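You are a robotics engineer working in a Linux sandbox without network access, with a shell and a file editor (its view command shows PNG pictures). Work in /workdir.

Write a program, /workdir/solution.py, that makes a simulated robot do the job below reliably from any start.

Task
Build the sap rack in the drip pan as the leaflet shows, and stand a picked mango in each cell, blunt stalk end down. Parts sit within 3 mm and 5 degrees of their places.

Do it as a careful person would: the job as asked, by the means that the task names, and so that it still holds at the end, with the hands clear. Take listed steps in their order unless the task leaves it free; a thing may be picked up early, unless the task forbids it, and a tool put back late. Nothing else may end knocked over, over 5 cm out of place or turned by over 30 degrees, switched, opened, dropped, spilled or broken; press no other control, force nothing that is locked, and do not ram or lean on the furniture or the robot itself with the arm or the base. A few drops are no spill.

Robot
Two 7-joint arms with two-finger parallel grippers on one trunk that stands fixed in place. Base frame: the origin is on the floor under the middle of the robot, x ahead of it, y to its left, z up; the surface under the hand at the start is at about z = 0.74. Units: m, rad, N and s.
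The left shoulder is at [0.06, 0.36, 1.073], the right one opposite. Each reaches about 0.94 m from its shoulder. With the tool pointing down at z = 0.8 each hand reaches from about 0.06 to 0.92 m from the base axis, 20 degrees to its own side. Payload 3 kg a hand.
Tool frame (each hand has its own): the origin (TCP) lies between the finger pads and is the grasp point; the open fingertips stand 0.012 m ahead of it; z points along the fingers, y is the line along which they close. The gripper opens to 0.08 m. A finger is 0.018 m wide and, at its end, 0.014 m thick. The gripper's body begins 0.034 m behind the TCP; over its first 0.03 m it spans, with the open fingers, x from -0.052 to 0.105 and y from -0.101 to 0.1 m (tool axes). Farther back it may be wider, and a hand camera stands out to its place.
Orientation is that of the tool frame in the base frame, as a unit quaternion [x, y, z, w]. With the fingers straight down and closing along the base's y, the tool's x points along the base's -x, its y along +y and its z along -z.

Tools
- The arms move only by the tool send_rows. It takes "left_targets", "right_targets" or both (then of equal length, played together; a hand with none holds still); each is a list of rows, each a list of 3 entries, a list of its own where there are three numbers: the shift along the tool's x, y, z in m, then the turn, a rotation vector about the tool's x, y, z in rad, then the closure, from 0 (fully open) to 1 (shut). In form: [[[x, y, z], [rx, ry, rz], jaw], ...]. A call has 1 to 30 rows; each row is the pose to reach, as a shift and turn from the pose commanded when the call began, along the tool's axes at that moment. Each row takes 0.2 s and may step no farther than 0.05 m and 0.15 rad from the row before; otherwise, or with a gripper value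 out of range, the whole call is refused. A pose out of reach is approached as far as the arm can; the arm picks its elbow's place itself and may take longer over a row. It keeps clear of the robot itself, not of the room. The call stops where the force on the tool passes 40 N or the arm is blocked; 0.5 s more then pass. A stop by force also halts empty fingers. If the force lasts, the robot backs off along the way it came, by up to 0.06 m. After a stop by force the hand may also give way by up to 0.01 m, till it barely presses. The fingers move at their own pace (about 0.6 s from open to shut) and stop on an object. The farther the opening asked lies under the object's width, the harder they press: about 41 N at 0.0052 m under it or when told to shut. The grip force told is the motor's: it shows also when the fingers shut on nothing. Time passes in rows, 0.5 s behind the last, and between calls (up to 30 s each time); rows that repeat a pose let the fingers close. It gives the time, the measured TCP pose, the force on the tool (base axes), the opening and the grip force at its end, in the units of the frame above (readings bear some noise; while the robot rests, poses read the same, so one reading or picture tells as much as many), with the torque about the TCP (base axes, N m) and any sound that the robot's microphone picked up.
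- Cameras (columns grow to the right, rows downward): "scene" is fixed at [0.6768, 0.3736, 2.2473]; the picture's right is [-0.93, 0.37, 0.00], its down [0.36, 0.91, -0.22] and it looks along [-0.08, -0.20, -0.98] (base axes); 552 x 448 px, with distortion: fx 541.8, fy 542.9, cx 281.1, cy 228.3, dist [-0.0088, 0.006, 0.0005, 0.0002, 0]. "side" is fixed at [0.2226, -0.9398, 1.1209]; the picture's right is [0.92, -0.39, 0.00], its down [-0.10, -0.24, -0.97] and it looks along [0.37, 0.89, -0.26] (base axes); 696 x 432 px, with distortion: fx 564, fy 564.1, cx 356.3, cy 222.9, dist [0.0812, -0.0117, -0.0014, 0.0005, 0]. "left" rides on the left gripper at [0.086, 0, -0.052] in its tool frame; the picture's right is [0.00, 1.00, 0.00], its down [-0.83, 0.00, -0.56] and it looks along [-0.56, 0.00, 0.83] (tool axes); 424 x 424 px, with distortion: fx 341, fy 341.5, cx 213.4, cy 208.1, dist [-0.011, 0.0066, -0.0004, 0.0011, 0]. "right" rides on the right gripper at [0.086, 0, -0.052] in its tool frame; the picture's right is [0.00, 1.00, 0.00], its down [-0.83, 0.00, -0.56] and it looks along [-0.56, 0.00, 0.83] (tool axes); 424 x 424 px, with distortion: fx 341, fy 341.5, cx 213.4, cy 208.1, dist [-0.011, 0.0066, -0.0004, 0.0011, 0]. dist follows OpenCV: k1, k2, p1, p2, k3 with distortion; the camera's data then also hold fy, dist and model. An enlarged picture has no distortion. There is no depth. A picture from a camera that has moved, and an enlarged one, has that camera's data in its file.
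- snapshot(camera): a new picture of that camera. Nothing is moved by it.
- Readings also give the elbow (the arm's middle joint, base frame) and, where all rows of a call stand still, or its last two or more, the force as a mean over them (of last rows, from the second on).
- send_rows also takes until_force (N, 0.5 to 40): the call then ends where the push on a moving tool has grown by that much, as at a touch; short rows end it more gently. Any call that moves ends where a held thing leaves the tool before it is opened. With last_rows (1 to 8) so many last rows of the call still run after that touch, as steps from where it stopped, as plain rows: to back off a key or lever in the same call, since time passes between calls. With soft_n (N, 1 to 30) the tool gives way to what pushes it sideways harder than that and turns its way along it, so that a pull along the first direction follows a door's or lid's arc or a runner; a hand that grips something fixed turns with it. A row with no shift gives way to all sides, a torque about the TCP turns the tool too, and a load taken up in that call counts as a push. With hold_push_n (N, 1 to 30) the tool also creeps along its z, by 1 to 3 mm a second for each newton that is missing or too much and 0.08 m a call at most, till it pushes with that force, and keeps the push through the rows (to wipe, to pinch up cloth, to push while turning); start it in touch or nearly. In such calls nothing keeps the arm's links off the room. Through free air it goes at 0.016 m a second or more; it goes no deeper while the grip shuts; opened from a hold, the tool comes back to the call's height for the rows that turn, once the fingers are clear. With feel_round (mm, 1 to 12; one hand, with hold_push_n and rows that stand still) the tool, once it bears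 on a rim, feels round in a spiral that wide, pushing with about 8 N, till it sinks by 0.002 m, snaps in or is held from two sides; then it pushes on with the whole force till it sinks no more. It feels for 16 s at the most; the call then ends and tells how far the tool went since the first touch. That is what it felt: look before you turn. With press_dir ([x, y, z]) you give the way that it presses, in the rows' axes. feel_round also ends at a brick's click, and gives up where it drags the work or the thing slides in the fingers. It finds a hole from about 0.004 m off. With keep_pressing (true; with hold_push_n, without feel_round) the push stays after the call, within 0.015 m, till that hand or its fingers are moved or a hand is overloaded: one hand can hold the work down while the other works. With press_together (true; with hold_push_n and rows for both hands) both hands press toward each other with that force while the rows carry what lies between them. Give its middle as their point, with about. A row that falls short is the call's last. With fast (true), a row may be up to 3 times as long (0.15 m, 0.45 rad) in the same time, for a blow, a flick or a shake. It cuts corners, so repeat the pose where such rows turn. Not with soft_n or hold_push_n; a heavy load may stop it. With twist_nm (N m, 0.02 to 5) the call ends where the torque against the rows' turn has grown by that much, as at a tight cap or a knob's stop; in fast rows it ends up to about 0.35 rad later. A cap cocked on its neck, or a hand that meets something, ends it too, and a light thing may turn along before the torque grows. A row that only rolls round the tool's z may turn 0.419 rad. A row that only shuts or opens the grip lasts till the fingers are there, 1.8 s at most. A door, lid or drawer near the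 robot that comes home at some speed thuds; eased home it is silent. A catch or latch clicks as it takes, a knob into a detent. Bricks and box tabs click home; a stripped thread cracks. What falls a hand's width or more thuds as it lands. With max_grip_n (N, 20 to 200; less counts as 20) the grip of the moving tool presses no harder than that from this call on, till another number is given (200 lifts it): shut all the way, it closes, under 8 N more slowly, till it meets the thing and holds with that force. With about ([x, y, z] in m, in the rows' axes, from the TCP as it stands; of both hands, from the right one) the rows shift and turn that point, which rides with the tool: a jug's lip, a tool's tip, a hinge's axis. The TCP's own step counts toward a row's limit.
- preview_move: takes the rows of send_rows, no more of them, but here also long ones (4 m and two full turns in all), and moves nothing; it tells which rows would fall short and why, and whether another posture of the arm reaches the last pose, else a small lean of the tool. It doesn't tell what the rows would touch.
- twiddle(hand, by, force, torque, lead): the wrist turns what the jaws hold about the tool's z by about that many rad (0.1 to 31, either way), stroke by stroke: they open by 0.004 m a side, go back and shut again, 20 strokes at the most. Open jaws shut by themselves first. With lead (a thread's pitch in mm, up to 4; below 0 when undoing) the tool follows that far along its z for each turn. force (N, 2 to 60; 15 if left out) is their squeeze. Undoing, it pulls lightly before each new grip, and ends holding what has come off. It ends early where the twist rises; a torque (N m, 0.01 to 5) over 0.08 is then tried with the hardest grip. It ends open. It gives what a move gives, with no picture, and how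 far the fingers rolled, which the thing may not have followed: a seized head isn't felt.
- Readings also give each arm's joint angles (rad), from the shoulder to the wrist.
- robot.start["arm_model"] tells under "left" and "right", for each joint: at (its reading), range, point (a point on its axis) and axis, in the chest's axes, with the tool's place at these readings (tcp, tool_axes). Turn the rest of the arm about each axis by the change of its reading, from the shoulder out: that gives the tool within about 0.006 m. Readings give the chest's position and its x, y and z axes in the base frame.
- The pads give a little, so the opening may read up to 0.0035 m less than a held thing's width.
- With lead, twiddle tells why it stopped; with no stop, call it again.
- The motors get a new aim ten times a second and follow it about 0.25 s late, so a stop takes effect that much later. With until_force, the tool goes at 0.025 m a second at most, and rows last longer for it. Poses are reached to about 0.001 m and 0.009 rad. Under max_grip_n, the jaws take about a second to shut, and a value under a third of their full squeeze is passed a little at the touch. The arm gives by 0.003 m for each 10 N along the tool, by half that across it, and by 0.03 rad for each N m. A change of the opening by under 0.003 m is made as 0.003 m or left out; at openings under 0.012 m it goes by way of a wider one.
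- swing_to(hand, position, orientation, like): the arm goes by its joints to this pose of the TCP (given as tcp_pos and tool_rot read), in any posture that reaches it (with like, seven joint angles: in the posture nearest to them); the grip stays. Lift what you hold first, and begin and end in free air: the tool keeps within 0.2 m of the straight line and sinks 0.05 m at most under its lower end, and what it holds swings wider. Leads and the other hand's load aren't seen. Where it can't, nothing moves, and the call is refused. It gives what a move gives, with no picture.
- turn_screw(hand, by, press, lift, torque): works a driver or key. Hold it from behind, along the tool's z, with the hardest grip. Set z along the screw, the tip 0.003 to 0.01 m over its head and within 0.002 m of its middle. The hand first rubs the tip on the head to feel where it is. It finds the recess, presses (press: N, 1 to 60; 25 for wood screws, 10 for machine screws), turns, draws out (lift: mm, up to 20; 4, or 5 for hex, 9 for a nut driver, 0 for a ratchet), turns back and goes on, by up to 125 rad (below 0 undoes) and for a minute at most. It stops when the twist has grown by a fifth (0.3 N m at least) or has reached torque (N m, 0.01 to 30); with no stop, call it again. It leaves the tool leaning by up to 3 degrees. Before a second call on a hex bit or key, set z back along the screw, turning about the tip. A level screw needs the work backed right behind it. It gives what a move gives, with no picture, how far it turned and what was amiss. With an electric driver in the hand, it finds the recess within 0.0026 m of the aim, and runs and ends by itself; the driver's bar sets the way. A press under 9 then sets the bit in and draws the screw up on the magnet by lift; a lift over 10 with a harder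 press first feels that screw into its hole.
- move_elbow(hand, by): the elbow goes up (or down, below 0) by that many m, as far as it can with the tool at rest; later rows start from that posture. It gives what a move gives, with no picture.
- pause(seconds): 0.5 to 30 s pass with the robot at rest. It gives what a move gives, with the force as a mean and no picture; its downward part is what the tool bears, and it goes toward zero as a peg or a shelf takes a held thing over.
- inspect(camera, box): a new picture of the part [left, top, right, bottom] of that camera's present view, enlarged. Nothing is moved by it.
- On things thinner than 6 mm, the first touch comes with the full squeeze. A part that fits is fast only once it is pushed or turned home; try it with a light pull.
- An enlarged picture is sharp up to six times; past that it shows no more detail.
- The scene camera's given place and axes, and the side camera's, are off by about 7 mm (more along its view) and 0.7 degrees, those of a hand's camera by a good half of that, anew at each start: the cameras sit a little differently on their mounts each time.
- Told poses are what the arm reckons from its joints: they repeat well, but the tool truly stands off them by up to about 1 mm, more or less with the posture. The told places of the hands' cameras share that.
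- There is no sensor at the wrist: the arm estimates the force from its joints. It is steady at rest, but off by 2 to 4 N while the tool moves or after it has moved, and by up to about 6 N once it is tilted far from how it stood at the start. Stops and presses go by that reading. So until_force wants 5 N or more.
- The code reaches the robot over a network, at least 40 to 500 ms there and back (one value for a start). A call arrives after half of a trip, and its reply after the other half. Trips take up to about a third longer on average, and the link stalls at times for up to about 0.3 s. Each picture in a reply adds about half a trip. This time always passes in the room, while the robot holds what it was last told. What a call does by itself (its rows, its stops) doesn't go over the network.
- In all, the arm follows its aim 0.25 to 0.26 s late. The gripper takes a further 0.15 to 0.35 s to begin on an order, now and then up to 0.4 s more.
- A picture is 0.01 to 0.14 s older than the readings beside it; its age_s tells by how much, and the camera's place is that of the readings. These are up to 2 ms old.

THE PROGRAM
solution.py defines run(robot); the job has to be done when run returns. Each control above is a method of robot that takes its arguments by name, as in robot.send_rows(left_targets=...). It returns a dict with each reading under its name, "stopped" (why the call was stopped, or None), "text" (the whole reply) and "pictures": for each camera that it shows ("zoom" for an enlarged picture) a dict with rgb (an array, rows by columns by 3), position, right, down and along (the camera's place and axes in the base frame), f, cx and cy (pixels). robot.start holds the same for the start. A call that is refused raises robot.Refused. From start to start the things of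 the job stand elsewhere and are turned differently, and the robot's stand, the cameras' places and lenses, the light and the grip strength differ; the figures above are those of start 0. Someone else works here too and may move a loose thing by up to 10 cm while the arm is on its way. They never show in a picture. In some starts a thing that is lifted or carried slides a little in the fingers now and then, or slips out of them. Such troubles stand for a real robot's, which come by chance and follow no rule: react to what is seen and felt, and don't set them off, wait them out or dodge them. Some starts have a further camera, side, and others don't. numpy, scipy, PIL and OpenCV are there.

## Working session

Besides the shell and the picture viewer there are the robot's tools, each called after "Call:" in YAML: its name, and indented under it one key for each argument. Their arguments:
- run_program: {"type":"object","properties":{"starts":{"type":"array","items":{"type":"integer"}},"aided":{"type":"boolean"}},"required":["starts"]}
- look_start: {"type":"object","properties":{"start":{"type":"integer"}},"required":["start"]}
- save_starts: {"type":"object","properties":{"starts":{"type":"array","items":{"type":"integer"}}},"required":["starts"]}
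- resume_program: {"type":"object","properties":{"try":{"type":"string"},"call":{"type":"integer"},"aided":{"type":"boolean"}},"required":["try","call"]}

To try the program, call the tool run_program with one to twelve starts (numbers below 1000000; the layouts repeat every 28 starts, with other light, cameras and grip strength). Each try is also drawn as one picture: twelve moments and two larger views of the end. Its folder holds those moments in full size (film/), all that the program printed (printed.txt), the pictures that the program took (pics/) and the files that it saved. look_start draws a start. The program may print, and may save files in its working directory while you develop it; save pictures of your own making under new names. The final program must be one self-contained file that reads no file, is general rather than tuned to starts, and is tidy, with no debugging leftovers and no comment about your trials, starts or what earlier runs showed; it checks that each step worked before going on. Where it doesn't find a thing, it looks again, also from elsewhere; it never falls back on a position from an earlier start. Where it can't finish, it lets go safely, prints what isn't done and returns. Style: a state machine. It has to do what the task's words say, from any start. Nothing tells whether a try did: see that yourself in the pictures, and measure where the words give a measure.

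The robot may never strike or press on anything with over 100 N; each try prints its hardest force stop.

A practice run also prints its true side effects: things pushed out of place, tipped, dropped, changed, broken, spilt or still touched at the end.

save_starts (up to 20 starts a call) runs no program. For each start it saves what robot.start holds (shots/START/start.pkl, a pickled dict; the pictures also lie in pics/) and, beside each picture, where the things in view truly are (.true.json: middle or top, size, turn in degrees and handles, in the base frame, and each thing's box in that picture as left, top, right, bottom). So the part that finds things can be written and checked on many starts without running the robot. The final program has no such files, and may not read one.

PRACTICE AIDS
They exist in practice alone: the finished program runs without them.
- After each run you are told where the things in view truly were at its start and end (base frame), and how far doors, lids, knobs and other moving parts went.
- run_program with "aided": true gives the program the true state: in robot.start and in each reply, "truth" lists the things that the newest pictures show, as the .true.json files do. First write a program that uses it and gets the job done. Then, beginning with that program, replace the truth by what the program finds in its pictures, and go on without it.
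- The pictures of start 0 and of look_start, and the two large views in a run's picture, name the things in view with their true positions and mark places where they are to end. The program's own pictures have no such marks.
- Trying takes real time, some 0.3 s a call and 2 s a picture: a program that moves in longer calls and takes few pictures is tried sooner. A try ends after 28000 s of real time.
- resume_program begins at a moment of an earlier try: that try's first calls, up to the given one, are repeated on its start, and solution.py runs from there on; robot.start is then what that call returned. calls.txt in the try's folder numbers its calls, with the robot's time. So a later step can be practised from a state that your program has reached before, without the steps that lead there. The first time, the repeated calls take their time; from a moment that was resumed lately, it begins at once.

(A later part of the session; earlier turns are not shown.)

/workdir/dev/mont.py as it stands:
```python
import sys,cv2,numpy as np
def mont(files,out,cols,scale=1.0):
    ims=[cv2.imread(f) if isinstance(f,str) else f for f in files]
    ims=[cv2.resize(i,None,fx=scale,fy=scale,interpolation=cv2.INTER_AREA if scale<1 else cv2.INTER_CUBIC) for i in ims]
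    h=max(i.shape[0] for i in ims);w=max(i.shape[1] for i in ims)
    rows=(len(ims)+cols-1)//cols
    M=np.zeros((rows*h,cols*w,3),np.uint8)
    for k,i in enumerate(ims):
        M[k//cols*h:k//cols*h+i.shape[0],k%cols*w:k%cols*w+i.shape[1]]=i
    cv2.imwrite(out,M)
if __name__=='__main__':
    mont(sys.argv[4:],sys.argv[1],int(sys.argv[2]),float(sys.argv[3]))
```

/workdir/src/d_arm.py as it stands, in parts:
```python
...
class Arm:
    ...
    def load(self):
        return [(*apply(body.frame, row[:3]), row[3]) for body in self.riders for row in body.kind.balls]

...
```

View /workdir/runs/022_start1/film.png

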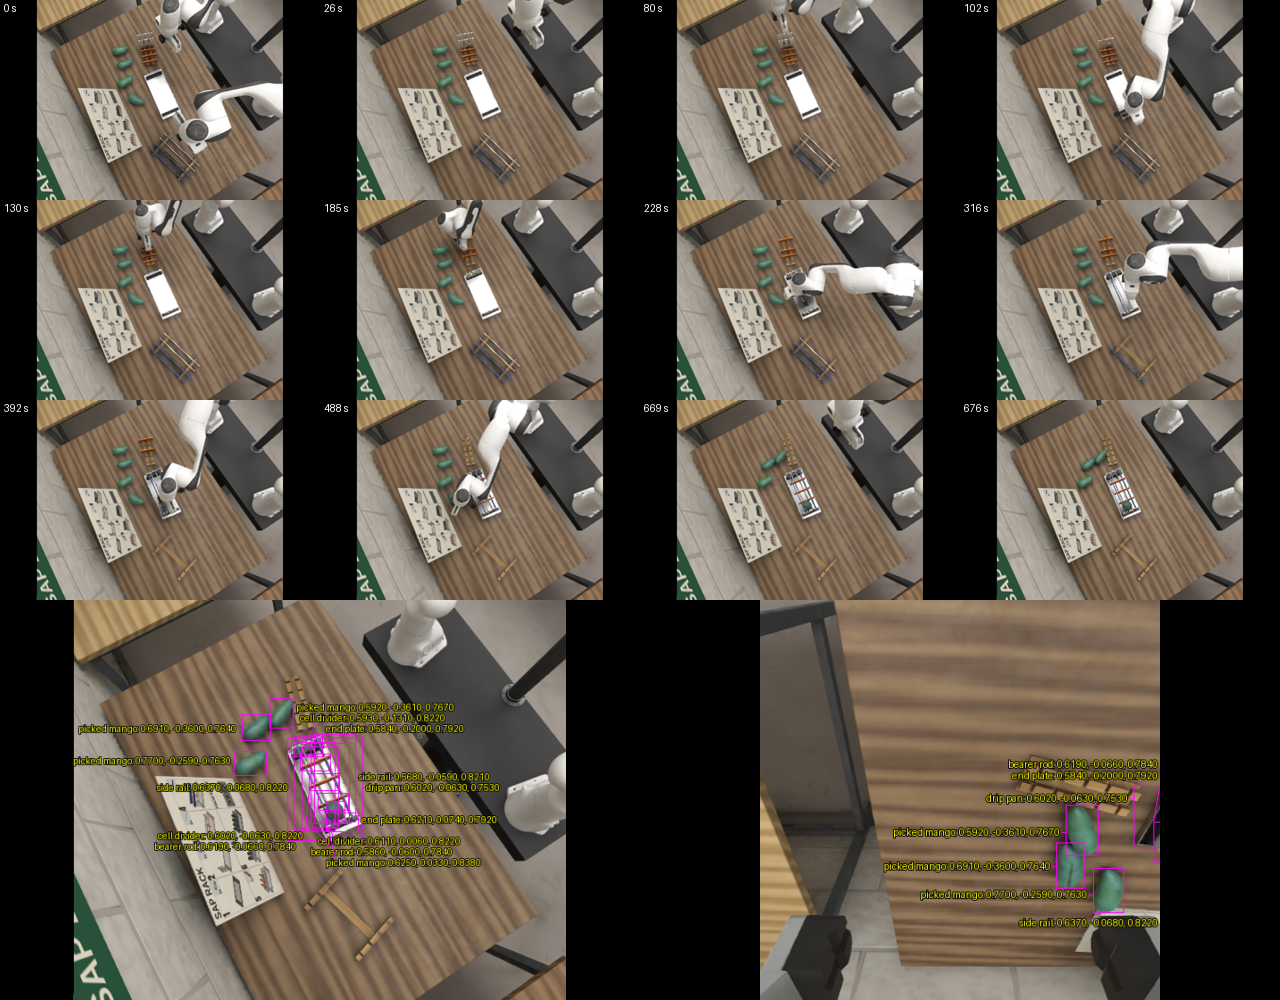

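```bash
cd /workdir && sed -n 281,320p runs/022_start1/debug.txt | cut -c1-200; sed -n 348,372p runs/022_start1/debug.txt | cut -c1-200
```

```text
[343] plan right mango seat 3 cost 4.4 lean 5 x -24 camx -1.0 az 180 [ 0.84  0.44 -0.02  2.01 -2.    1.12 -0.71]
[343] == approach cpu 53s real 243s
[344] right at [ 551.4  -80.5 1017.6] F [-0.7  0.7  0.7] w 0.0619 g 0.0
[347] fit124 mango share 0.97 moved [-2.84 -1.51  0.35 -0.   -0.21 -0.87] at [ 772.93 -112.76  763.55] -58.9
[349] fit125 mango share 0.90 moved [-0.12  0.21 -0.12 -0.01  0.1  -0.42] at [ 773.05 -112.56  763.41] -59.4
[349] == grasp cpu 53s real 246s
[353] right at [761.5 -92.7 760.7] F [-2.7  0.5  2.4] w 0.0619 g 0.0
[357] right at [761.5 -93.3 760.6] F [-2.3 -1.6  1.1] w 0.0479 g 10.7
[358] right at [760.6 -91.2 785.8] F [-1.2  0.   0. ] w 0.0475 g 10.5
[359] == carry cpu 53s real 250s
[361] fit126 drip pan share 0.72 moved [-0.12  0.16 -0.14  0.01 -0.04  0.  ] at [602.68 -62.94 739.86] 82.2
[365] fit127 mango share 0.90 moved [ 2.7   1.28 -0.39 -0.85  7.2   0.99] at [616.88  38.86 965.81] -17.0
[365] == insert cpu 54s real 255s
[367] fit128 mango share 0.87 moved [ 0.11  0.14 -0.51 -0.15  0.95  0.48] at [617.4   38.74 914.35] -38.8
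[371] stopped: stopped in row 12 (right hand): the force on the tool changed by as much as was asked; the commanded pose now 
[371] right at [619.4  41.2 915.3] F [-4.8  0.3  6.3] w 0.0472 g 9.7
[374] fit129 mango share 0.89 moved [ 0.11  0.08 -0.44 -0.08  0.14  0.35] at [617.17  39.58 914.89] -92.4
[378] stopped: stopped in row 12 (right hand): the force on the tool changed by as much as was asked; the commanded pose now 
[378] right at [618.9  40.9 914.7] F [-5.9  0.   5.3] w 0.0472 g 10.0
[381] fit130 mango share 0.90 moved [ 0.01 -0.03  0.09  0.25 -0.86 -0.05] at [617.08  39.38 913.96] -163.7
[385] stopped: stopped in row 13 (right hand): the force on the tool changed by as much as was asked; the commanded pose now 
[385] right at [618.7  41.1 914.2] F [-5.7  0.3  3.7] w 0.0472 g 9.8
[388] fit131 mango share 0.90 moved [ 0.01 -0.08  0.43  0.31 -1.24 -0.18] at [615.95  40.33 913.91] 168.0
[392] stopped: stopped in row 13 (right hand): the force on the tool changed by as much as was asked; the commanded pose now 
[392] right at [618.2  40.8 913.5] F [-5.8  1.4  5.1] w 0.0472 g 10.3
[395] fit132 mango share 0.88 moved [ 0.07  0.01  0.16  0.17 -0.46  0.08] at [616.35  40.11 913.92] -146.7
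[399] stopped: stopped in row 12 (right hand): the force on the tool changed by as much as was asked; the commanded pose now 
[399] right at [618.7  41.5 914.5] F [-4.2 -0.9  5.1] w 0.0464 g 6.8
[400] SETBACK the mango does not go into its place
[400] == recover cpu 54s real 274s
[401] right at [619.5  40.6 979.8] F [-3.7 -1.5  3.7] w 0.0464 g 6.5
[401] == survey cpu 54s real 275s
[402] stopped: stopped (right hand): the held thing left the tool; the commanded pose is now the measured one
[402] text:  1.0729]
chest axes: [[1.0, -0.0008, 0.0003], [0.0008, 1.0, 0.0009], [-0.0003, -0.0009, 1.0]]
heard: thud
stopped (right hand): the held thing left the tool; the commanded pose is now the measured one
[402] SETBACK the right arm was stopped: stopped (right hand): the held thing left the tool; the commanded pose is now the measured one
[402] == recover cpu 54s real 276s
[402] == survey cpu 54s real 276s
[420] plan right mango seat 3 cost 3.1 lean 20 x -24 camx -0.9 az 180 [ 0.75  0.38  0.03  1.98 -1.78  0.9  -0.92]
[420] == approach cpu 62s real 291s
[421] right at [ 368.5  -97.2 1213.9] F [ 0.5  0.7 -0.2] w 0.0623 g 0.0
[425] fit151 mango share 1.00 moved [-0.99 -0.19  0.28  0.   -0.2   0.9 ] at [ 690.47 -480.35  763.67] -13.5
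[427] fit152 mango share 0.97 moved [ 1.06  0.12  0.26 -0.01 -0.17  0.05] at [ 691.5  -480.46  764.05] -13.4
[427] == grasp cpu 62s real 295s
[431] right at [ 668.5 -474.8  761.7] F [-1.9  0.6  1.9] w 0.0623 g 0.1
[435] right at [ 668.6 -474.9  761.2] F [-0.7  0.9  0.9] w 0.0479 g 11.2
[436] right at [ 668.3 -474.8  786.8] F [-3.5  2.   0.9] w 0.0475 g 10.7
[437] == carry cpu 62s real 299s
[439] fit153 drip pan share 0.77 moved [ 0.37 -0.38 -0.12 -0.   -0.05 -0.01] at [602.66 -62.71 740.13] 82.3
[443] fit154 mango share 0.87 moved [ 2.6   0.64 -0.65  1.54 -9.31  1.07] at [616.79  38.8  966.32] 179.1
[443] == insert cpu 63s real 304s
[445] fit155 mango share 0.89 moved [ 1.14 -0.01  0.09 -0.1   1.06 -0.24] at [615.55  41.3  914.78] 7.4
[449] stopped: stopped in row 30 (right hand): the force on the tool changed by as much as was asked; the commanded pose now 
[449] right at [613.1  41.  871.3] F [-3.8  0.   6.9] w 0.0464 g 4.6
[449] == release cpu 63s real 312s
[450] right at [612.2  41.5 870.2] F [-3.7  0.2  5.2] w 0.0562 g 0.2
[451] right at [611.6  41.1 910.2] F [-4.4 -0.3  4.6] w 0.0562 g 0.1
[452] == check cpu 63s real 314s
[455] fit156 drip pan share 0.74 moved [ 0.11  0.22  0.21 -0.09 -0.11  0.06] at [602.45 -62.57 740.34] 82.4
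[455] fit156 mango share 0.91 moved [ 2.7   0.69 -0.3   4.73 -5.53  5.81] at [622.98  33.46 840.25] 146.0
[455] mango in pan [97.91 -7.85 99.89] axis [ 0.12  0.25 -0.96] lean 16
[455] == choose cpu 64s real 316s
[455] plan right mango seat None cost 2.7 lean 0 x -16 camx 1.0 az 38 [-0.23  0.54 -0.02  1.82 -0.09  0.7  -2.3 ]
```

```bash
cd /workdir && cat dev/xh.py; cat dev/x1.py; sed -n 365,403p runs/022_start1/calls.txt | cut -c1-260; python3 dev/mont.py /tmp/m.png 3 1.0 runs/022_start1/dbg/{127,128,129,132,154,155}.png
```

```text
class X:
    def __init__(s,robot,h): s.robot=robot; s.r=robot.start; s.h=h; s.c=0
    def rd(s,tag):
        r,h=s.r,s.h
        print(tag, 'w%.1f'%(r[h+'_gripper_width']*1e3), 'g%.1f'%r[h+'_grip_force'], (r['stopped'] or '')[31:45], end=' | ')
    def P(s): return pose(Rotation.from_quat(s.r[s.h+'_tool_rot']).as_matrix(), s.r[s.h+'_tcp_pos'])
    def rows(s,steps,**k):
        s.r=s.robot.send_rows(**{s.h+'_targets':[[list(map(float,a[:3])),list(map(float,a[3:])),s.c] for a in steps]},**k)
    def op(s,w,**k):
        s.c=1-w/80; s.rows(np.zeros((2,6)),**k); s.rd('ask%.1f'%w)
    def line(s,T,n,**k):
        v=to_vector(inverse(s.P())@T); s.rows([v*i/n for i in range(1,n+1)],**k)
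    def pause(s,t): s.r=s.robot.pause(seconds=t); s.rd('pause')
    def pic(s): s.robot.inspect(camera=s.h,box=[0,0,424,424])

def LM(x,y,yaw): return level(x*MM,y*MM,TABLE+23.5*MM,yaw*DEG)@turn(y=-6.2*DEG)
M4=[LM(682.47,-317.45,-15.7),LM(667.55,-434.58,11.5),LM(712.15,-219.41,-8.4),LM(699.91,-97.16,-81.8)]
def GG(x=-22,y=0.4,bend=6,lean=10,z=0): return shift(x*MM,y*MM,z*MM)@turn(z=bend*DEG)@turn(y=-lean*DEG)@POINT_DOWN@turn(z=np.pi)
def goto(x,T):
    x.line(shift(z=0.09)@x.P(),6); x.line(shift(z=0.09)@T,16); x.line(shift(z=0.02)@T,5); x.line(T,6); x.line(T,2); x.line(T,2)

def run(robot):
    np.set_printoptions(precision=2,suppress=True)
    import pickle
    link=Link(robot); robot.start['arm_model']=MODEL; robot.start['pictures']={'right':None}
    arm=Arm(link,'right'); arm.closure=1.0
    q=np.array([1.23,0.35,0.19,2.14,-1.2,1.81,-0.71]); q0=arm.joints
    T=arm.chain.forward(q[None])[0][0]
    q=arm.chain.follow((shift(z=0.06)@T)[None],q[None])[0][0]
    for f in np.linspace(0,1,9)[1:]:
        t=q0+(q-q0)*f
        try: arm.swing(t); print(f,'ok',arm.joints-t,arm.read('elbow'))
        except Setback as e:
            print(f,e)
            way=to_vector(inverse(arm.pose)@arm.chain.forward(t[None])[0][0])
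            r=robot.preview_move(right_targets=[[list(way[:3]*k/8),list(way[3:]*k/8),1.0] for k in range(1,9)]); print(r['text'][:500]); break
365 502.4 s inspect
366 503.8 s send_rows
367 503.9 s inspect
368 504.8 s send_rows
369 505.6 s send_rows
370 506.4 s send_rows
371 509.4 s send_rows
372 510.4 s send_rows
373 511.2 s send_rows
374 511.3 s inspect
375 512.3 s send_rows
376 513.4 s send_rows
377 514.3 s send_rows
378 517.4 s send_rows
379 518.6 s send_rows
380 519.4 s send_rows
381 519.5 s inspect
382 520.5 s send_rows
383 521.3 s send_rows
384 522.1 s send_rows
385 525.2 s send_rows
386 526.2 s send_rows
387 527.4 s send_rows
388 527.5 s inspect
389 528.4 s send_rows
390 529.2 s send_rows
391 530.0 s send_rows
392 533.3 s send_rows
393 534.5 s send_rows
394 535.3 s send_rows
395 535.4 s inspect
396 536.4 s send_rows
397 537.7 s send_rows
398 538.5 s send_rows
399 541.5 s send_rows
400 542.7 s send_rows
401 545.6 s send_rows
402 547.3 s swing_to
403 549.8 s swing_to
```

View /tmp/m.png

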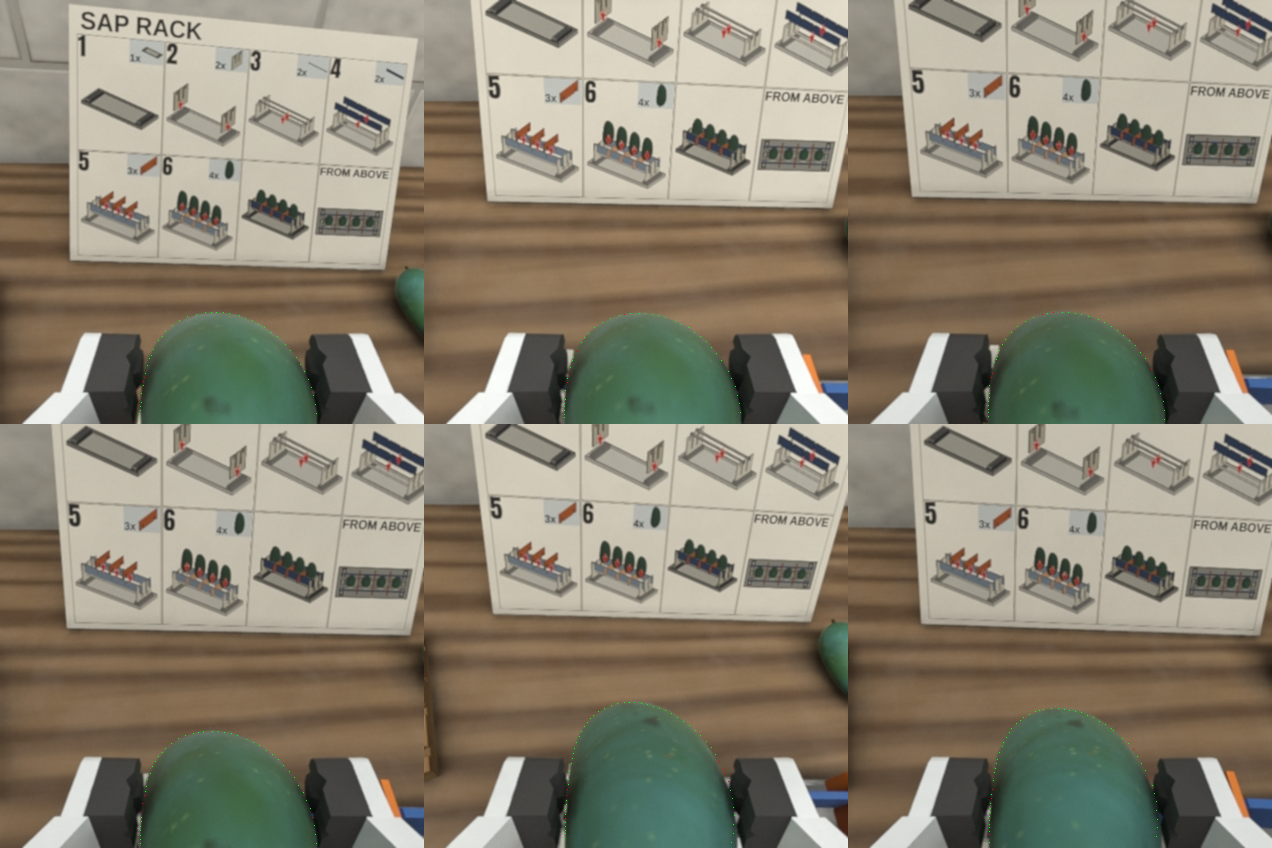

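```bash
cd /workdir && for s in 3 5; do echo "=== $s"; grep "plan .* mango\|SETBACK\|stopped\|mango in pan\|REFUSED\|mango share" runs/022_start$s/debug.txt | awk -F'[][]' '$2>300' | sed 's/the force on the tool changed.*//; s/ at \[.*//' | cut -c1-130 | grep -v "moved \[.*  *0\.  *" | head -120 | awk 'length>0' | grep -v "^$" | awk '/plan/{n=0} /share/{n++; if(n>5) next} {print}'; done
```

```text
=== 3
[432] plan right mango seat 0 cost 3.0 lean 5 x -24 camx -1.0 az -90 [0.21 0.91 0.27 1.27 0.96 1.93 0.82]
[436] fit188 mango share 1.00 moved [ 0.78 -1.19  0.12 -0.    0.11  0.74]
[438] fit189 mango share 1.00 moved [ 0.43  0.58  0.59 -0.01 -0.16  0.12]
[454] fit191 mango share 0.83 moved [ 1.23  0.59 -1.28 -0.12 -0.2  -0.56]
[456] fit192 mango share 0.83 moved [ 0.2   0.08  0.16  0.18 -0.45  0.05]
[465] fit193 mango share 0.89 moved [-0.41 -1.18 -0.87 -1.94  0.97 -0.5 ]
[465] mango in pan [-103.62   -1.92  100.38] axis [ 0.01  0.01 -1.  ] lean 1
[465] plan left mango seat 1 cost 2.9 lean 48 x -19 camx 0.7 az 45 [ 0.35 -0.11  0.13  2.53  1.24  0.62 -1.82]
[471] fit194 mango share 1.00 moved [-2.03  0.73 -0.81  0.01 -0.17  0.66]
[491] fit197 mango share 0.51 moved [ 1.95  0.37 -1.42 -1.98  2.98 -0.2 ]
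[491] fit198 mango share 0.63 moved [-3.02 -0.59  3.68 -0.33 -2.91 -1.74]
[493] fit199 mango share 0.71 moved [-0.92 -0.   -0.33 -0.27 -1.29 -0.11]
[502] fit200 mango share 0.81 moved [-1.64  0.13  2.1  -0.91  0.5   0.22]
[502] mango in pan [-39.26   8.38  98.24] axis [ 0.29 -0.23 -0.93] lean 22
[502] plan left mango seat 2 cost 2.7 lean 10 x -24 camx 1.0 az 0 [-0.03  0.18  0.14  2.36  1.09  1.65 -2.49]
[506] fit201 mango share 1.00 moved [-0.12  1.11 -0.68  0.01 -0.53 -0.21]
[508] fit202 mango share 1.00 moved [ 0.39 -0.52  0.12 -0.01 -0.01  0.03]
[523] fit204 mango share 0.13 moved [-0.72 -0.54 -2.34 -0.08  4.77 -1.53]
[523] fit205 mango share 0.45 moved [-2.09  0.2   3.19  0.42 -2.28  1.18]
[525] fit206 mango share 0.30 moved [-0.25  0.38  1.5  -0.06  3.08 -0.97]
[529] stopped: stopped in row 30 (left hand): 
[534] mango in pan [ 34.98  -4.6  100.29] axis [-0.07  0.15 -0.99] lean 10
[534] plan left mango seat 3 cost 5.6 lean 5 x -24 camx -1.0 az 165 [ 0.94 -0.01  0.23  2.66 -1.21  1.66 -0.37]
[541] fit210 mango share 0.78 moved [-0.47 -0.02 -0.3  -0.01  0.17 -0.23]
[555] fit212 mango share 0.92 moved [ 2.43  0.62 -5.43 -2.14 11.15 -1.24]
[561] stopped: stopped in row 13 (left hand): 
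[564] fit214 mango share 0.86 moved [ 0.36 -0.12 -0.37 -0.72 -1.24 -0.23]
[568] stopped: stopped in row 13 (left hand): 
[571] fit215 mango share 0.91 moved [-0.99 -0.02 -0.09 -1.18 -0.02 -0.04]
[575] stopped: stopped in row 12 (left hand): 
[578] fit216 mango share 0.87 moved [-0.4   0.12  0.32 -1.   -0.25  0.16]
[582] stopped: stopped in row 12 (left hand): 
[588] stopped: stopped in row 13 (left hand): 
[589] SETBACK the mango does not go into its place
[601] plan left mango seat 3 cost 1.4 lean 15 x -26 camx -1.0 az 180 [ 0.88 -0.06  0.24  2.6  -1.05  1.59 -0.42]
[608] fit221 mango share 0.88 moved [ 0.13  0.06  0.92 -0.53 -0.99  0.06]
[610] fit222 mango share 0.82 moved [ 1.03 -0.19 -1.22 -0.6   0.64 -0.23]
[613] stopped: stopped in row 13 (left hand): 
[616] fit223 mango share 0.86 moved [ 0.32 -0.01 -0.69 -0.8  -0.21 -0.13]
[620] stopped: stopped in row 13 (left hand): 
[627] stopped: stopped in row 14 (left hand): 
[630] fit225 mango share 0.92 moved [-0.57  0.06  0.89 -0.47 -0.79  0.18]
[634] stopped: stopped in row 14 (left hand): 
[637] fit226 mango share 0.88 moved [-0.1  -0.01  0.26 -0.57 -0.59 -0.1 ]
[641] stopped: stopped in row 15 (left hand): 
[642] SETBACK the mango does not go into its place
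=== 5
[341] plan left mango seat 3 cost 3.6 lean 5 x -24 camx -1.0 az 180 [0.02 0.26 0.22 2.29 1.77 1.26 0.66]
[345] fit124 mango share 0.99 moved [-0.35 -0.77 -0.3  -0.01  0.37  0.45]
[347] fit125 mango share 0.95 moved [ 0.61  0.17  0.02 -0.   -0.29 -0.08]
[361] fit127 mango share 0.77 moved [ 2.66  1.52 -3.14 -1.47  7.79  2.36]
[363] fit128 mango share 0.79 moved [ 0.28  0.07 -0.34 -0.56  0.46  0.17]
[367] stopped: stopped in row 14 (left hand): 
[370] fit129 mango share 0.81 moved [-0.36  0.03  0.09 -0.55 -0.87 -0.  ]
[374] stopped: stopped in row 13 (left hand): 
[381] stopped: stopped in row 13 (left hand): 
[388] stopped: stopped in row 14 (left hand): 
[395] stopped: stopped in row 14 (left hand): 
[396] SETBACK the mango does not go into its place
[409] plan left mango seat 3 cost 0.8 lean 12 x -27 camx -1.0 az 0 [ 0.87  0.84 -0.05  1.26 -0.83  2.14 -0.7 ]
[416] fit148 mango share 0.93 moved [ 1.39  0.08 -0.72  0.02  3.9   0.52]
[418] fit149 mango share 0.93 moved [0.07 0.07 0.02 0.15 0.41 0.19]
[422] stopped: stopped in row 13 (left hand): 
[425] fit150 mango share 0.98 moved [-0.17  0.03  0.19  0.18 -1.21  0.08]
[429] stopped: stopped in row 14 (left hand): 
[432] fit151 mango share 0.86 moved [ 0.36  0.06  0.39 -0.22  0.49  0.13]
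[436] stopped: stopped in row 14 (left hand): 
[439] fit152 mango share 0.86 moved [ 0.07 -0.03  0.18 -0.21 -0.81 -0.03]
[443] stopped: stopped in row 13 (left hand): 
[450] stopped: stopped in row 13 (left hand): 
[451] SETBACK the mango does not go into its place
[464] plan left mango seat 3 cost 0.7 lean 16 x -28 camx -1.0 az 0 [ 0.84  0.79 -0.03  1.3  -0.79  2.09 -0.68]
[471] fit169 mango share 0.82 moved [ 1.24  0.02  0.14 -0.14  2.77  0.26]
[473] fit170 mango share 0.84 moved [-0.09  0.05  0.08  0.05  0.38  0.18]
[477] stopped: stopped in row 14 (left hand): 
[480] fit171 mango share 0.94 moved [-0.33 -0.05  0.48 -0.   -0.15  0.19]
[484] stopped: stopped in row 13 (left hand): 
[487] fit172 mango share 0.91 moved [ 0.04  0.03  0.24 -0.08 -0.32  0.19]
[491] stopped: stopped in row 13 (left hand): 
[494] fit173 mango share 0.77 moved [-0.14  0.03  0.02 -0.08  0.98  0.23]
[498] stopped: stopped in row 13 (left hand): 
[505] stopped: stopped in row 14 (left hand): 
[506] SETBACK the mango does not go into its place
[519] plan left mango seat 3 cost 0.7 lean 19 x -29 camx -0.9 az 0 [ 0.82  0.75 -0.02  1.34 -0.77  2.04 -0.68]
[526] fit190 mango share 0.89 moved [-0.21  0.01  0.92 -0.46  3.77 -0.09]
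[528] fit191 mango share 0.60 moved [ 0.5  -0.2  -0.88 -0.68  1.86 -0.33]
[528] fit192 mango share 0.59 moved [-1.25  0.66 -2.69 -0.98  4.45  0.02]
[532] stopped: stopped in row 30 (left hand): 
[537] fit193 mango share 0.68 moved [ 5.67  1.29  3.81 -0.84  2.43 -2.54]
[537] mango in pan [107.85  -9.41  95.68] axis [-0.17  0.05 -0.98] lean 10
[537] plan left mango seat 2 cost 3.7 lean 10 x -24 camx 1.0 az 180 [ 0.14  0.08  0.18  2.49  1.82  1.2  -2.5 ]
[541] fit194 mango share 0.91 moved [-1.38  0.02 -0.29  0.01 -0.43 -0.34]
[543] fit195 mango share 0.97 moved [-0.47 -0.69  0.38 -0.01 -0.07 -0.19]
[559] fit197 mango share 0.37 moved [-1.36  0.37 -2.99  0.14  3.16 -0.79]
[559] fit198 mango share 0.55 moved [ 0.69  0.19  3.37 -0.43  2.75  0.97]
[561] fit199 mango share 0.30 moved [ 0.77  0.25  0.82  0.55  3.19 -1.06]
[572] mango in pan [ 30.9  -10.21  96.25] axis [ 0.1   0.21 -0.97] lean 13
[572] plan right mango seat 1 cost 6.9 lean 20 x -24 camx -0.9 az -90 [ 0.86  0.04  0.19  2.46 -1.84  0.95 -0.76]
[579] fit203 mango share 0.98 moved [ 0.7   0.27  0.1  -0.   -0.14  0.25]
[595] fit205 mango share 0.74 moved [ 1.87  0.21  0.25 -0.43  0.54 -1.29]
[597] fit206 mango share 0.87 moved [ 0.7   0.69 -1.32 -0.17  1.93  1.4 ]
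[607] fit207 mango share 0.69 moved [ 0.33  0.83 -0.18  1.98  0.17  2.06]
[607] mango in pan [-34.23  -1.86  98.7 ] axis [ 0.02  0.09 -1.  ] lean 5
[607] plan right mango seat 0 cost 3.2 lean 20 x -24 camx -0.9 az -90 [ 0.96 -0.06  0.24  2.58 -1.71  1.02 -0.75]
[631] fit211 mango share 0.52 moved [ 3.03  0.7   2.57  1.53 -6.61 -0.48]
[631] fit212 mango share 0.43 moved [-2.75 -0.2   1.67  0.59 -1.44 -1.68]
[633] fit213 mango share 0.67 moved [-0.05  0.69 -1.24 -0.7   5.26  1.6 ]
[633] fit214 mango share 0.90 moved [-2.74  0.15  1.02  0.11  3.39  0.79]
[643] fit215 mango share 0.66 moved [ 0.57  1.97 -0.69 -0.1   0.75  3.31]
[643] mango in pan [-105.78   -1.45   97.54] axis [ 0.03  0.07 -1.  ] lean 4
```

```bash
cd /workdir && grep -n "plan \|SETBACK\|stopped\|TRUTH\|REFUSED" runs/022_start2/debug.txt | cut -c1-180; grep -n "plan " runs/022_start2/debug.txt | tail -1
```

```text
32:[31] plan left mango seat None cost 0.6 lean -20 x -16 camx -0.9 az 150 [-0.2   0.08 -0.13  2.46  0.27  0.78  0.59]
38:[42] stopped: stopped in row 8 (left hand): the force on the tool changed by as much as was asked; the commanded pose now li
52:[60] plan right end plate seat 0 cost 0.4 lean 0 x 0 camx -1.0 az 0 [ 0.56  0.62  0.11  1.47 -0.07  1.06 -0.65]
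63:[75] stopped: stopped in row 5 (right hand): the held thing left the tool; the commanded pose is now the measured one
65:[78] SETBACK the end plate has slipped out of the fingers
99:[98] plan right end plate seat 0 cost 0.4 lean 0 x 0 camx -1.0 az 0 [ 0.56  0.62  0.11  1.47 -0.07  1.06 -0.65]
124:[129] SETBACK a end plate is missing
156:[147] SETBACK a end plate is missing
188:[165] SETBACK a end plate is missing
191:[166] TRUTH plate [138  -1  52] y89 t0 h95; plate [  22 -318   55] y7 t0 h95; divider [   7 -151   26] y8 t0 h36; divider [  13 -192   26] y8 t0 h36; divider [  18 -234   26] y
99:[98] plan right end plate seat 0 cost 0.4 lean 0 x 0 camx -1.0 az 0 [ 0.56  0.62  0.11  1.47 -0.07  1.06 -0.65]
```

```bash
cd /workdir && sed -n 32,68p runs/022_start2/debug.txt | cut -c1-170; sed -n 73,80p runs/022_start2/calls.txt; python3 - <<'E'
import pickle
st,log=pickle.load(open('runs/022_start2/log.pkl','rb'))
print(log[74][2]['text'])
for i in (72,73,74,75,76):
    r=log[i][2]; print(i+1,log[i][0],r.get('right_tcp_pos'),r.get('right_gripper_width'),r.get('right_grip_force'),r.get('time'))
print([t for t in log[-1][2]['truth'] if 'plate' in t['name']])
E
```

```text
[31] plan left mango seat None cost 0.6 lean -20 x -16 camx -0.9 az 150 [-0.2   0.08 -0.13  2.46  0.27  0.78  0.59]
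[31] == approach cpu 70s real 113s
[32] left at [651.9 417.1 999.3] F [-0.1  0.9 -0.2] w 0.0649 g 0.0
[36] fit35 mango share 0.98 moved [-0.61  1.24 -0.02 -0.   -0.01  0.76] at [739.22  87.17 763.41] -86.0
[38] fit36 mango share 0.99 moved [-0.06  0.25 -0.18 -0.01  0.06 -0.04] at [739.47  87.22 763.23] -86.0
[38] == grasp cpu 70s real 119s
[42] stopped: stopped in row 8 (left hand): the force on the tool changed by as much as was asked; the commanded pose now li
[42] left at [738.9 103.2 762.8] F [-0.5  0.5 -0.9] w 0.0649 g 0.0
[46] left at [739.3 102.8 761.5] F [-0.9 -0.3 -1.4] w 0.0495 g 12.9
[47] left at [738.8 103.4 786.4] F [ 0.4 -1.  -3.4] w 0.0495 g 12.7
[48] == carry cpu 70s real 123s
[51] fit37 mango share 0.84 moved [ 1.8   0.44 -2.59 -0.8   3.22  1.08] at [495.15 500.59 890.74] 61.3
[51] == insert cpu 70s real 125s
[53] fit38 mango share 0.84 moved [-0.03  0.01 -0.82 -0.22  1.05  0.08] at [495.74 499.53 839.06] 59.9
[57] left at [486.1 484.2 762.8] F [ 2.1  1.  -0.9] w 0.0495 g 12.4
[57] == release cpu 71s real 129s
[58] left at [486.  484.1 762.9] F [1.5 1.  1.1] w 0.0594 g 0.1
[59] left at [485.6 484.  802.6] F [-0.1  0.5 -0.5] w 0.0594 g 0.0
[60] == check cpu 71s real 131s
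[60] == choose cpu 71s real 131s
[60] plan right end plate seat 0 cost 0.4 lean 0 x 0 camx -1.0 az 0 [ 0.56  0.62  0.11  1.47 -0.07  1.06 -0.65]
[60] == approach cpu 72s real 132s
[62] right at [ 299.8 -580.2 1180.1] F [-1.7  1.5  1.7] w 0.0154 g 0.0
[65] fit39 plate stand share 0.84 moved [ 0.01 -0.    0.46  0.17 -0.03  0.17] at [ 460.92 -133.21  740.81] -5.2
[65] fit40 end plate share 0.92 moved [-0.06 -0.1   0.07 -0.09  0.02 -0.09] at [ 453.28 -216.99  748.57] -5.3
[67] fit41 plate stand share 0.82 moved [-0.31 -0.08  0.11 -0.15  0.03 -0.06] at [ 460.61 -133.27  740.92] -5.2
[67] fit42 end plate share 1.00 moved [-0.05 -0.04  0.04 -0.02  0.01  0.01] at [ 452.83 -217.05  748.94] -5.3
[67] == grasp cpu 72s real 136s
[71] right at [ 452.9 -216.9  833.1] F [0.2 1.2 1.5] w 0.0154 g 0.0
[73] right at [ 452.9 -216.9  832.8] F [-0.1  1.   2. ] w 0.0044 g 36.6
[74] right at [ 452.6 -217.   857.9] F [-1.7 -0.8  0.7] w 0.0044 g 37.4
[75] stopped: stopped in row 5 (right hand): the held thing left the tool; the commanded pose is now the measured one
[75] == carry cpu 72s real 139s
[78] SETBACK the end plate has slipped out of the fingers
[78] == recover cpu 72s real 141s
[79] right at [629.3  66.3 959.9] F [-0.6  1.1  0.7] w 0.0099 g 0.1
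[80] right at [629.6  66.7 979.7] F [-0.9  1.1  0.6] w 0.0099 g 0.1
73 157.5 s send_rows
74 159.4 s send_rows
75 160.9 s send_rows
76 163.8 s swing_to
77 164.7 s send_rows
78 164.9 s inspect
79 166.5 s send_rows
80 168.1 s send_rows
time: 160.9
left_tcp_pos: [0.2994, 0.5802, 1.1798]
left_tool_rot: [-0.001, 1.0, 0.0, 0.002]
left_force: [0.1, 0.4, -0.9]
left_wrist_torque: [-0.3, -0.18, 0.05]
left_gripper_width: 0.0594
left_grip_force: 0.1
left_joint angles: [-0.545, -0.761, -0.147, 2.464, -0.099, 1.429, -0.635]
left_elbow: [-0.0821, 0.288, 1.3579]
right_tcp_pos: [0.453, -0.2173, 0.96]
right_tool_rot: [0.045, 0.999, -0.001, 0.001]
right_force: [-1.7, 1.7, 0.0]
right_wrist_torque: [-0.06, -0.31, -0.03]
right_gripper_width: 0.0
right_grip_force: 26.2
right_joint angles: [0.227, -0.215, 0.124, 2.63, 0.037, 0.726, 0.41]
right_elbow: [0.0702, -0.3471, 1.399]
right joints allow a turn about the tool's z of: [1.745, -4.189]
chest position: [-0.0004, -0.0001, 1.073]
chest axes: [[1.0, 0.0001, 0.0003], [-0.0001, 1.0, 0.0], [-0.0003, 0.0, 1.0]]
stopped in row 5 (right hand): the held thing left the tool; the commanded pose is now the measured one
73 send_rows [0.4529, -0.2169, 0.8328] 0.0044 36.6 157.5
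74 send_rows [0.4526, -0.217, 0.8579] 0.0044 37.4 159.4
75 send_rows [0.453, -0.2173, 0.96] 0.0 26.2 160.9
76 swing_to [0.6297, 0.0674, 0.9584] 0.0 25.2 163.8
77 send_rows [0.6293, 0.0666, 0.9602] 0.0 25.4 164.7
[{'name': 'end plate', 'centre': [0.63, 0.067, 0.792], 'size': [0.104, 0.005, 0.095], 'yaw': 76.0, 'tilt': 0, 'foot_top_z': [0.744, 0.839]}, {'name': 'end plate', 'centre': [0.446, -0.216, 0.795], 'size': [0.104, 0.005, 0.095], 'yaw': -6.0, 'tilt': 0, 'foot_top_z': [0.748, 0.843]}]
```

```bash
cd /workdir && grep -n "plan .*rod\|SETBACK\|stopped" runs/022_start3/debug.txt | head -16 | cut -c1-120; awk '/plan left bearer rod/{f=1} f{print; if(++n>42) exit}' runs/022_start3/debug.txt | sed 's/the force on the tool changed.*//' | cut -c1-150
```

```text
82:[100] plan left bearer rod seat 1 cost 1.4 lean 0 x 0 camx -1.0 az -90 [ 0.41  0.01  0.2   2.51 -0.    0.62  0.07]
107:[133] plan left bearer rod seat 0 cost 0.3 lean 0 x 0 camx -1.0 az -90 [ 0.36  0.01  0.17  2.51 -0.    0.62 -0.  ]
124:[159] stopped: stopped in row 19 (left hand): the force on the tool changed by as much as was asked; the commanded p
128:[166] stopped: stopped in row 19 (left hand): the force on the tool changed by as much as was asked; the commanded p
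132:[173] stopped: stopped in row 21 (left hand): the force on the tool changed by as much as was asked; the commanded p
136:[180] stopped: stopped in row 20 (left hand): the force on the tool changed by as much as was asked; the commanded p
140:[187] stopped: stopped in row 21 (left hand): the force on the tool changed by as much as was asked; the commanded p
142:[188] SETBACK the bearer rod does not go into its place
182:[200] plan left bearer rod seat 0 cost 0.1 lean -8 x 1 camx -1.0 az -90 [ 0.39  0.05  0.15  2.4  -0.01  0.84  0.01]
189:[211] stopped: stopped in row 20 (left hand): the force on the tool changed by as much as was asked; the commanded p
193:[218] stopped: stopped in row 20 (left hand): the force on the tool changed by as much as was asked; the commanded p
197:[225] stopped: stopped in row 21 (left hand): the force on the tool changed by as much as was asked; the commanded p
201:[232] stopped: stopped in row 26 (left hand): the force on the tool changed by as much as was asked; the commanded p
205:[239] stopped: stopped in row 20 (left hand): the force on the tool changed by as much as was asked; the commanded p
207:[240] SETBACK the bearer rod does not go into its place
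240:[252] plan left bearer rod seat 0 cost 0.1 lean -10 x 1 camx -1.0 az -90 [ 0.4   0.07  0.15  2.37 -0.02  0.88  0.01]
[100] plan left bearer rod seat 1 cost 1.4 lean 0 x 0 camx -1.0 az -90 [ 0.41  0.01  0.2   2.51 -0.    0.62  0.07]
[100] == approach cpu 39s real 117s
[102] left at [ 300.1  580.2 1180.1] F [ 0.   0.8 -0.6] w 0.0183 g 0.0
[105] fit53 rail rest share 0.70 moved [ 0.23  0.25 -0.35  0.02 -0.02 -0.01] at [555.13 428.22 739.44] -102.8
[105] fit54 bearer rod share 0.63 moved [ 0.13  0.06  0.   -0.   -0.03 -0.15] at [534.61 432.76 760.37] -102.9
[107] fit55 rail rest share 0.74 moved [-0.34 -0.48  1.08 -0.12  0.13  0.05] at [554.74 428.67 740.51] -102.7
[107] fit56 bearer rod share 0.76 moved [-0.66 -0.15 -0.01  0.03 -0.09  0.13] at [534.24 433.82 761.47] -102.8
[107] == grasp cpu 40s real 121s
[111] left at [534.6 434.  763.4] F [ 0.1 -0.3  0.2] w 0.0183 g 0.0
[115] left at [534.1 433.  763.7] F [-0.6 -0.7 -0.8] w 0.0067 g 24.3
[116] left at [533.7 434.  789.3] F [-0.3 -0.8 -1.9] w 0.0067 g 24.0
[117] == carry cpu 40s real 124s
[121] fit57 bearer rod share 1.00 moved [-0.    0.22 -0.83 -0.   -2.25 -0.14] at [441.32  94.28 912.97] -31.0
[121] fit58 drip pan share 0.84 moved [ 0.83 -0.57 -0.13  0.04  0.02  0.17] at [448.95 108.82 740.3 ] 149.2
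[121] == insert cpu 40s real 127s
[123] fit59 bearer rod share 0.94 moved [-0.    0.09 -1.62 -0.    0.84  0.04] at [439.95  93.65 853.16] -31.0
[123] fit60 drip pan share 0.85 moved [ 0.06  0.34  0.06  0.02 -0.02 -0.05] at [448.72 108.57 740.36] 149.1
[127] left at [439.9  93.3 789.3] F [-0.2  0.   0.2] w 0.0067 g 24.4
[127] == release cpu 40s real 131s
[128] left at [440.   93.4 789.3] F [-0.5  0.2  0.3] w 0.0168 g 0.2
[129] left at [440.1  94.  828.8] F [-1.2  0.6 -1. ] w 0.0168 g 0.0
[130] == check cpu 40s real 133s
[133] fit61 drip pan share 0.79 moved [-0.37  0.21 -0.21 -0.11 -0.11 -0.13] at [448.93 108.19 740.15] 149.0
[133] fit61 bearer rod share 0.86 moved [-0.43 -0.05  0.61 -0.13  0.34  0.1 ] at [439.83  93.31 784.72] -31.0
[133] == choose cpu 41s real 135s
[133] plan left bearer rod seat 0 cost 0.3 lean 0 x 0 camx -1.0 az -90 [ 0.36  0.01  0.17  2.51 -0.    0.62 -0.  ]
[133] == approach cpu 41s real 135s
[134] left at [ 447.5  163.8 1004.7] F [0.7 0.  0.2] w 0.0168 g 0.0
[137] fit62 rail rest share 0.72 moved [-0.03  0.27 -0.41 -0.04  0.06 -0.02] at [555.01 428.63 740.11] -102.8
[137] fit63 bearer rod share 0.40 moved [ 0.13 -0.1   0.    0.01 -0.02 -0.2 ] at [493.41 442.4  761.05] -103.0
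[139] fit64 rail rest share 0.70 moved [-0.02  0.25  0.11  0.03 -0.02  0.02] at [555.25 428.6  740.21] -102.7
[139] fit65 bearer rod share 0.60 moved [-0.3   0.09 -0.    0.   -0.11 -0.06] at [493.79 442.63 761.12] -103.0
[139] == grasp cpu 41s real 138s
[143] left at [494.2 442.1 764.1] F [-0.9  0.4  0.7] w 0.0168 g 0.1
[147] left at [494.3 442.2 764. ] F [-1.   0.2 -0.3] w 0.0067 g 24.1
[148] left at [493.2 442.4 788.5] F [-0.6 -0.1 -1.8] w 0.0067 g 23.6
[149] == carry cpu 41s real 141s
[153] fit66 bearer rod share 0.98 moved [-0.    0.18 -0.61 -0.   -2.87 -0.13] at [457.98 122.85 913.49] -30.7
[153] fit67 drip pan share 0.68 moved [ 0.3  -0.6  -0.06 -0.05  0.02  0.16] at [448.98 108.87 740.09] 149.2
[153] == insert cpu 42s real 143s
[155] fit68 bearer rod share 0.90 moved [-0.    0.08 -2.14 -0.    0.44  0.02] at [457.91 123.66 852.15] -31.2
[155] fit69 drip pan share 0.65 moved [ 9.32  0.38  0.23 -0.01  0.03  0.13] at [440.79 113.32 740.33] 149.3
[159] stopped: stopped in row 19 (left hand): 
```

```bash
cd /workdir && sed -n 124,135p runs/022_start3/debug.txt | sed 's/the force on the tool changed.*//' | cut -c1-150; sed -n 182,192p runs/022_start3/debug.txt | sed 's/the force on the tool changed.*//' | cut -c1-150;  sed -n 240,252p runs/022_start3/debug.txt | sed 's/the force on the tool changed.*//' | cut -c1-150; python3 dev/mont.py /tmp/m.png 3 1.0 runs/022_start3/dbg/{060,067,069,071,197,204}.png
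```

```text
[159] stopped: stopped in row 19 (left hand): 
[159] left at [449.8 127.9 814.5] F [-0.1 -0.7  1.4] w 0.0072 g 24.5
[162] fit70 bearer rod share 0.90 moved [-0.   -0.02 -2.36  0.   -2.07  0.16] at [449.58 128.06 852.09] -30.7
[162] fit71 drip pan share 0.85 moved [-4.41  0.04 -0.28 -0.07  0.   -0.1 ] at [444.56 111.03 740.05] 149.2
[166] stopped: stopped in row 19 (left hand): 
[166] left at [454.7 125.6 815.7] F [ 0.6 -0.2  0.5] w 0.0072 g 24.4
[169] fit72 bearer rod share 0.91 moved [-0.    0.08 -1.43 -0.   -1.96  0.01] at [452.75 126.11 852.28] -31.2
[169] fit73 drip pan share 0.84 moved [-1.55 -0.65 -0.16  0.02 -0.   -0.05] at [446.23 110.79 739.89] 149.1
[173] stopped: stopped in row 21 (left hand): 
[173] left at [455.2 124.8 816.1] F [-0.7  0.6  1.4] w 0.0072 g 24.0
[176] fit74 bearer rod share 0.83 moved [ 0.    0.01 -0.49  0.   -1.1  -0.03] at [454.95 125.46 853.9 ] -30.4
[176] fit75 drip pan share 0.78 moved [ 1.09  0.35 -0.07 -0.04  0.01  0.1 ] at [445.11 111.05 739.81] 149.2
[200] plan left bearer rod seat 0 cost 0.1 lean -8 x 1 camx -1.0 az -90 [ 0.39  0.05  0.15  2.4  -0.01  0.84  0.01]
[200] == carry cpu 53s real 187s
[205] fit106 bearer rod share 0.76 moved [ 0.    0.09  0.08 -0.   -1.64  0.05] at [458.38 124.91 915.29] -31.2
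[205] fit107 drip pan share 0.79 moved [ 1.32  1.22 -0.25 -0.04  0.02  0.14] at [448.32 109.06 740.33] 149.2
[205] == insert cpu 53s real 194s
[207] fit108 bearer rod share 0.87 moved [ 0.    0.05  0.35 -0.   -0.09 -0.09] at [456.6  123.68 854.69] -30.9
[207] fit109 drip pan share 0.78 moved [ 2.36  0.06 -0.04 -0.04  0.    0.02] at [446.25 110.22 740.29] 149.2
[211] stopped: stopped in row 20 (left hand): 
[211] left at [456.  123.5 815.7] F [0.3 0.7 2.3] w 0.0072 g 24.4
[214] fit110 bearer rod share 0.86 moved [-0.   -0.04 -0.88  0.   -1.03  0.06] at [455.17 124.15 853.7 ] -30.5
[214] fit111 drip pan share 0.74 moved [ 0.18  0.08 -0.27 -0.05  0.    0.03] at [446.06 110.24 740.03] 149.3
[252] plan left bearer rod seat 0 cost 0.1 lean -10 x 1 camx -1.0 az -90 [ 0.4   0.07  0.15  2.37 -0.02  0.88  0.01]
[252] == carry cpu 66s real 243s
[257] fit138 bearer rod share 0.82 moved [ 0.    0.01 -0.54  0.   -1.34  0.07] at [457.42 122.39 913.2 ] -31.2
[257] fit139 drip pan share 0.73 moved [ 1.35 -0.49 -0.25 -0.04  0.01  0.21] at [448.06 109.26 739.95] 149.1
[257] == insert cpu 67s real 249s
[259] fit140 bearer rod share 0.83 moved [ 0.   -0.01 -0.46  0.   -0.86 -0.01] at [456.85 123.07 854.87] -30.8
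[259] fit141 drip pan share 0.81 moved [-1.46  0.29  0.04 -0.02  0.01  0.13] at [449.16 108.26 739.99] 149.2
[263] left at [458.6 121.3 793.5] F [0.3 0.2 1.9] w 0.007 g 23.7
[263] == release cpu 67s real 254s
[264] left at [458.6 121.2 793.3] F [0.1 0.5 1.1] w 0.0171 g 0.1
[265] left at [458.7 121.7 832.9] F [-0.3 -0.3 -1.4] w 0.0171 g 0.1
[266] == check cpu 67s real 255s
[269] fit142 drip pan share 0.76 moved [ 0.04  0.3  -0.6   0.05 -0.12 -0.19] at [448.97 108.02 739.39] 149.0
```

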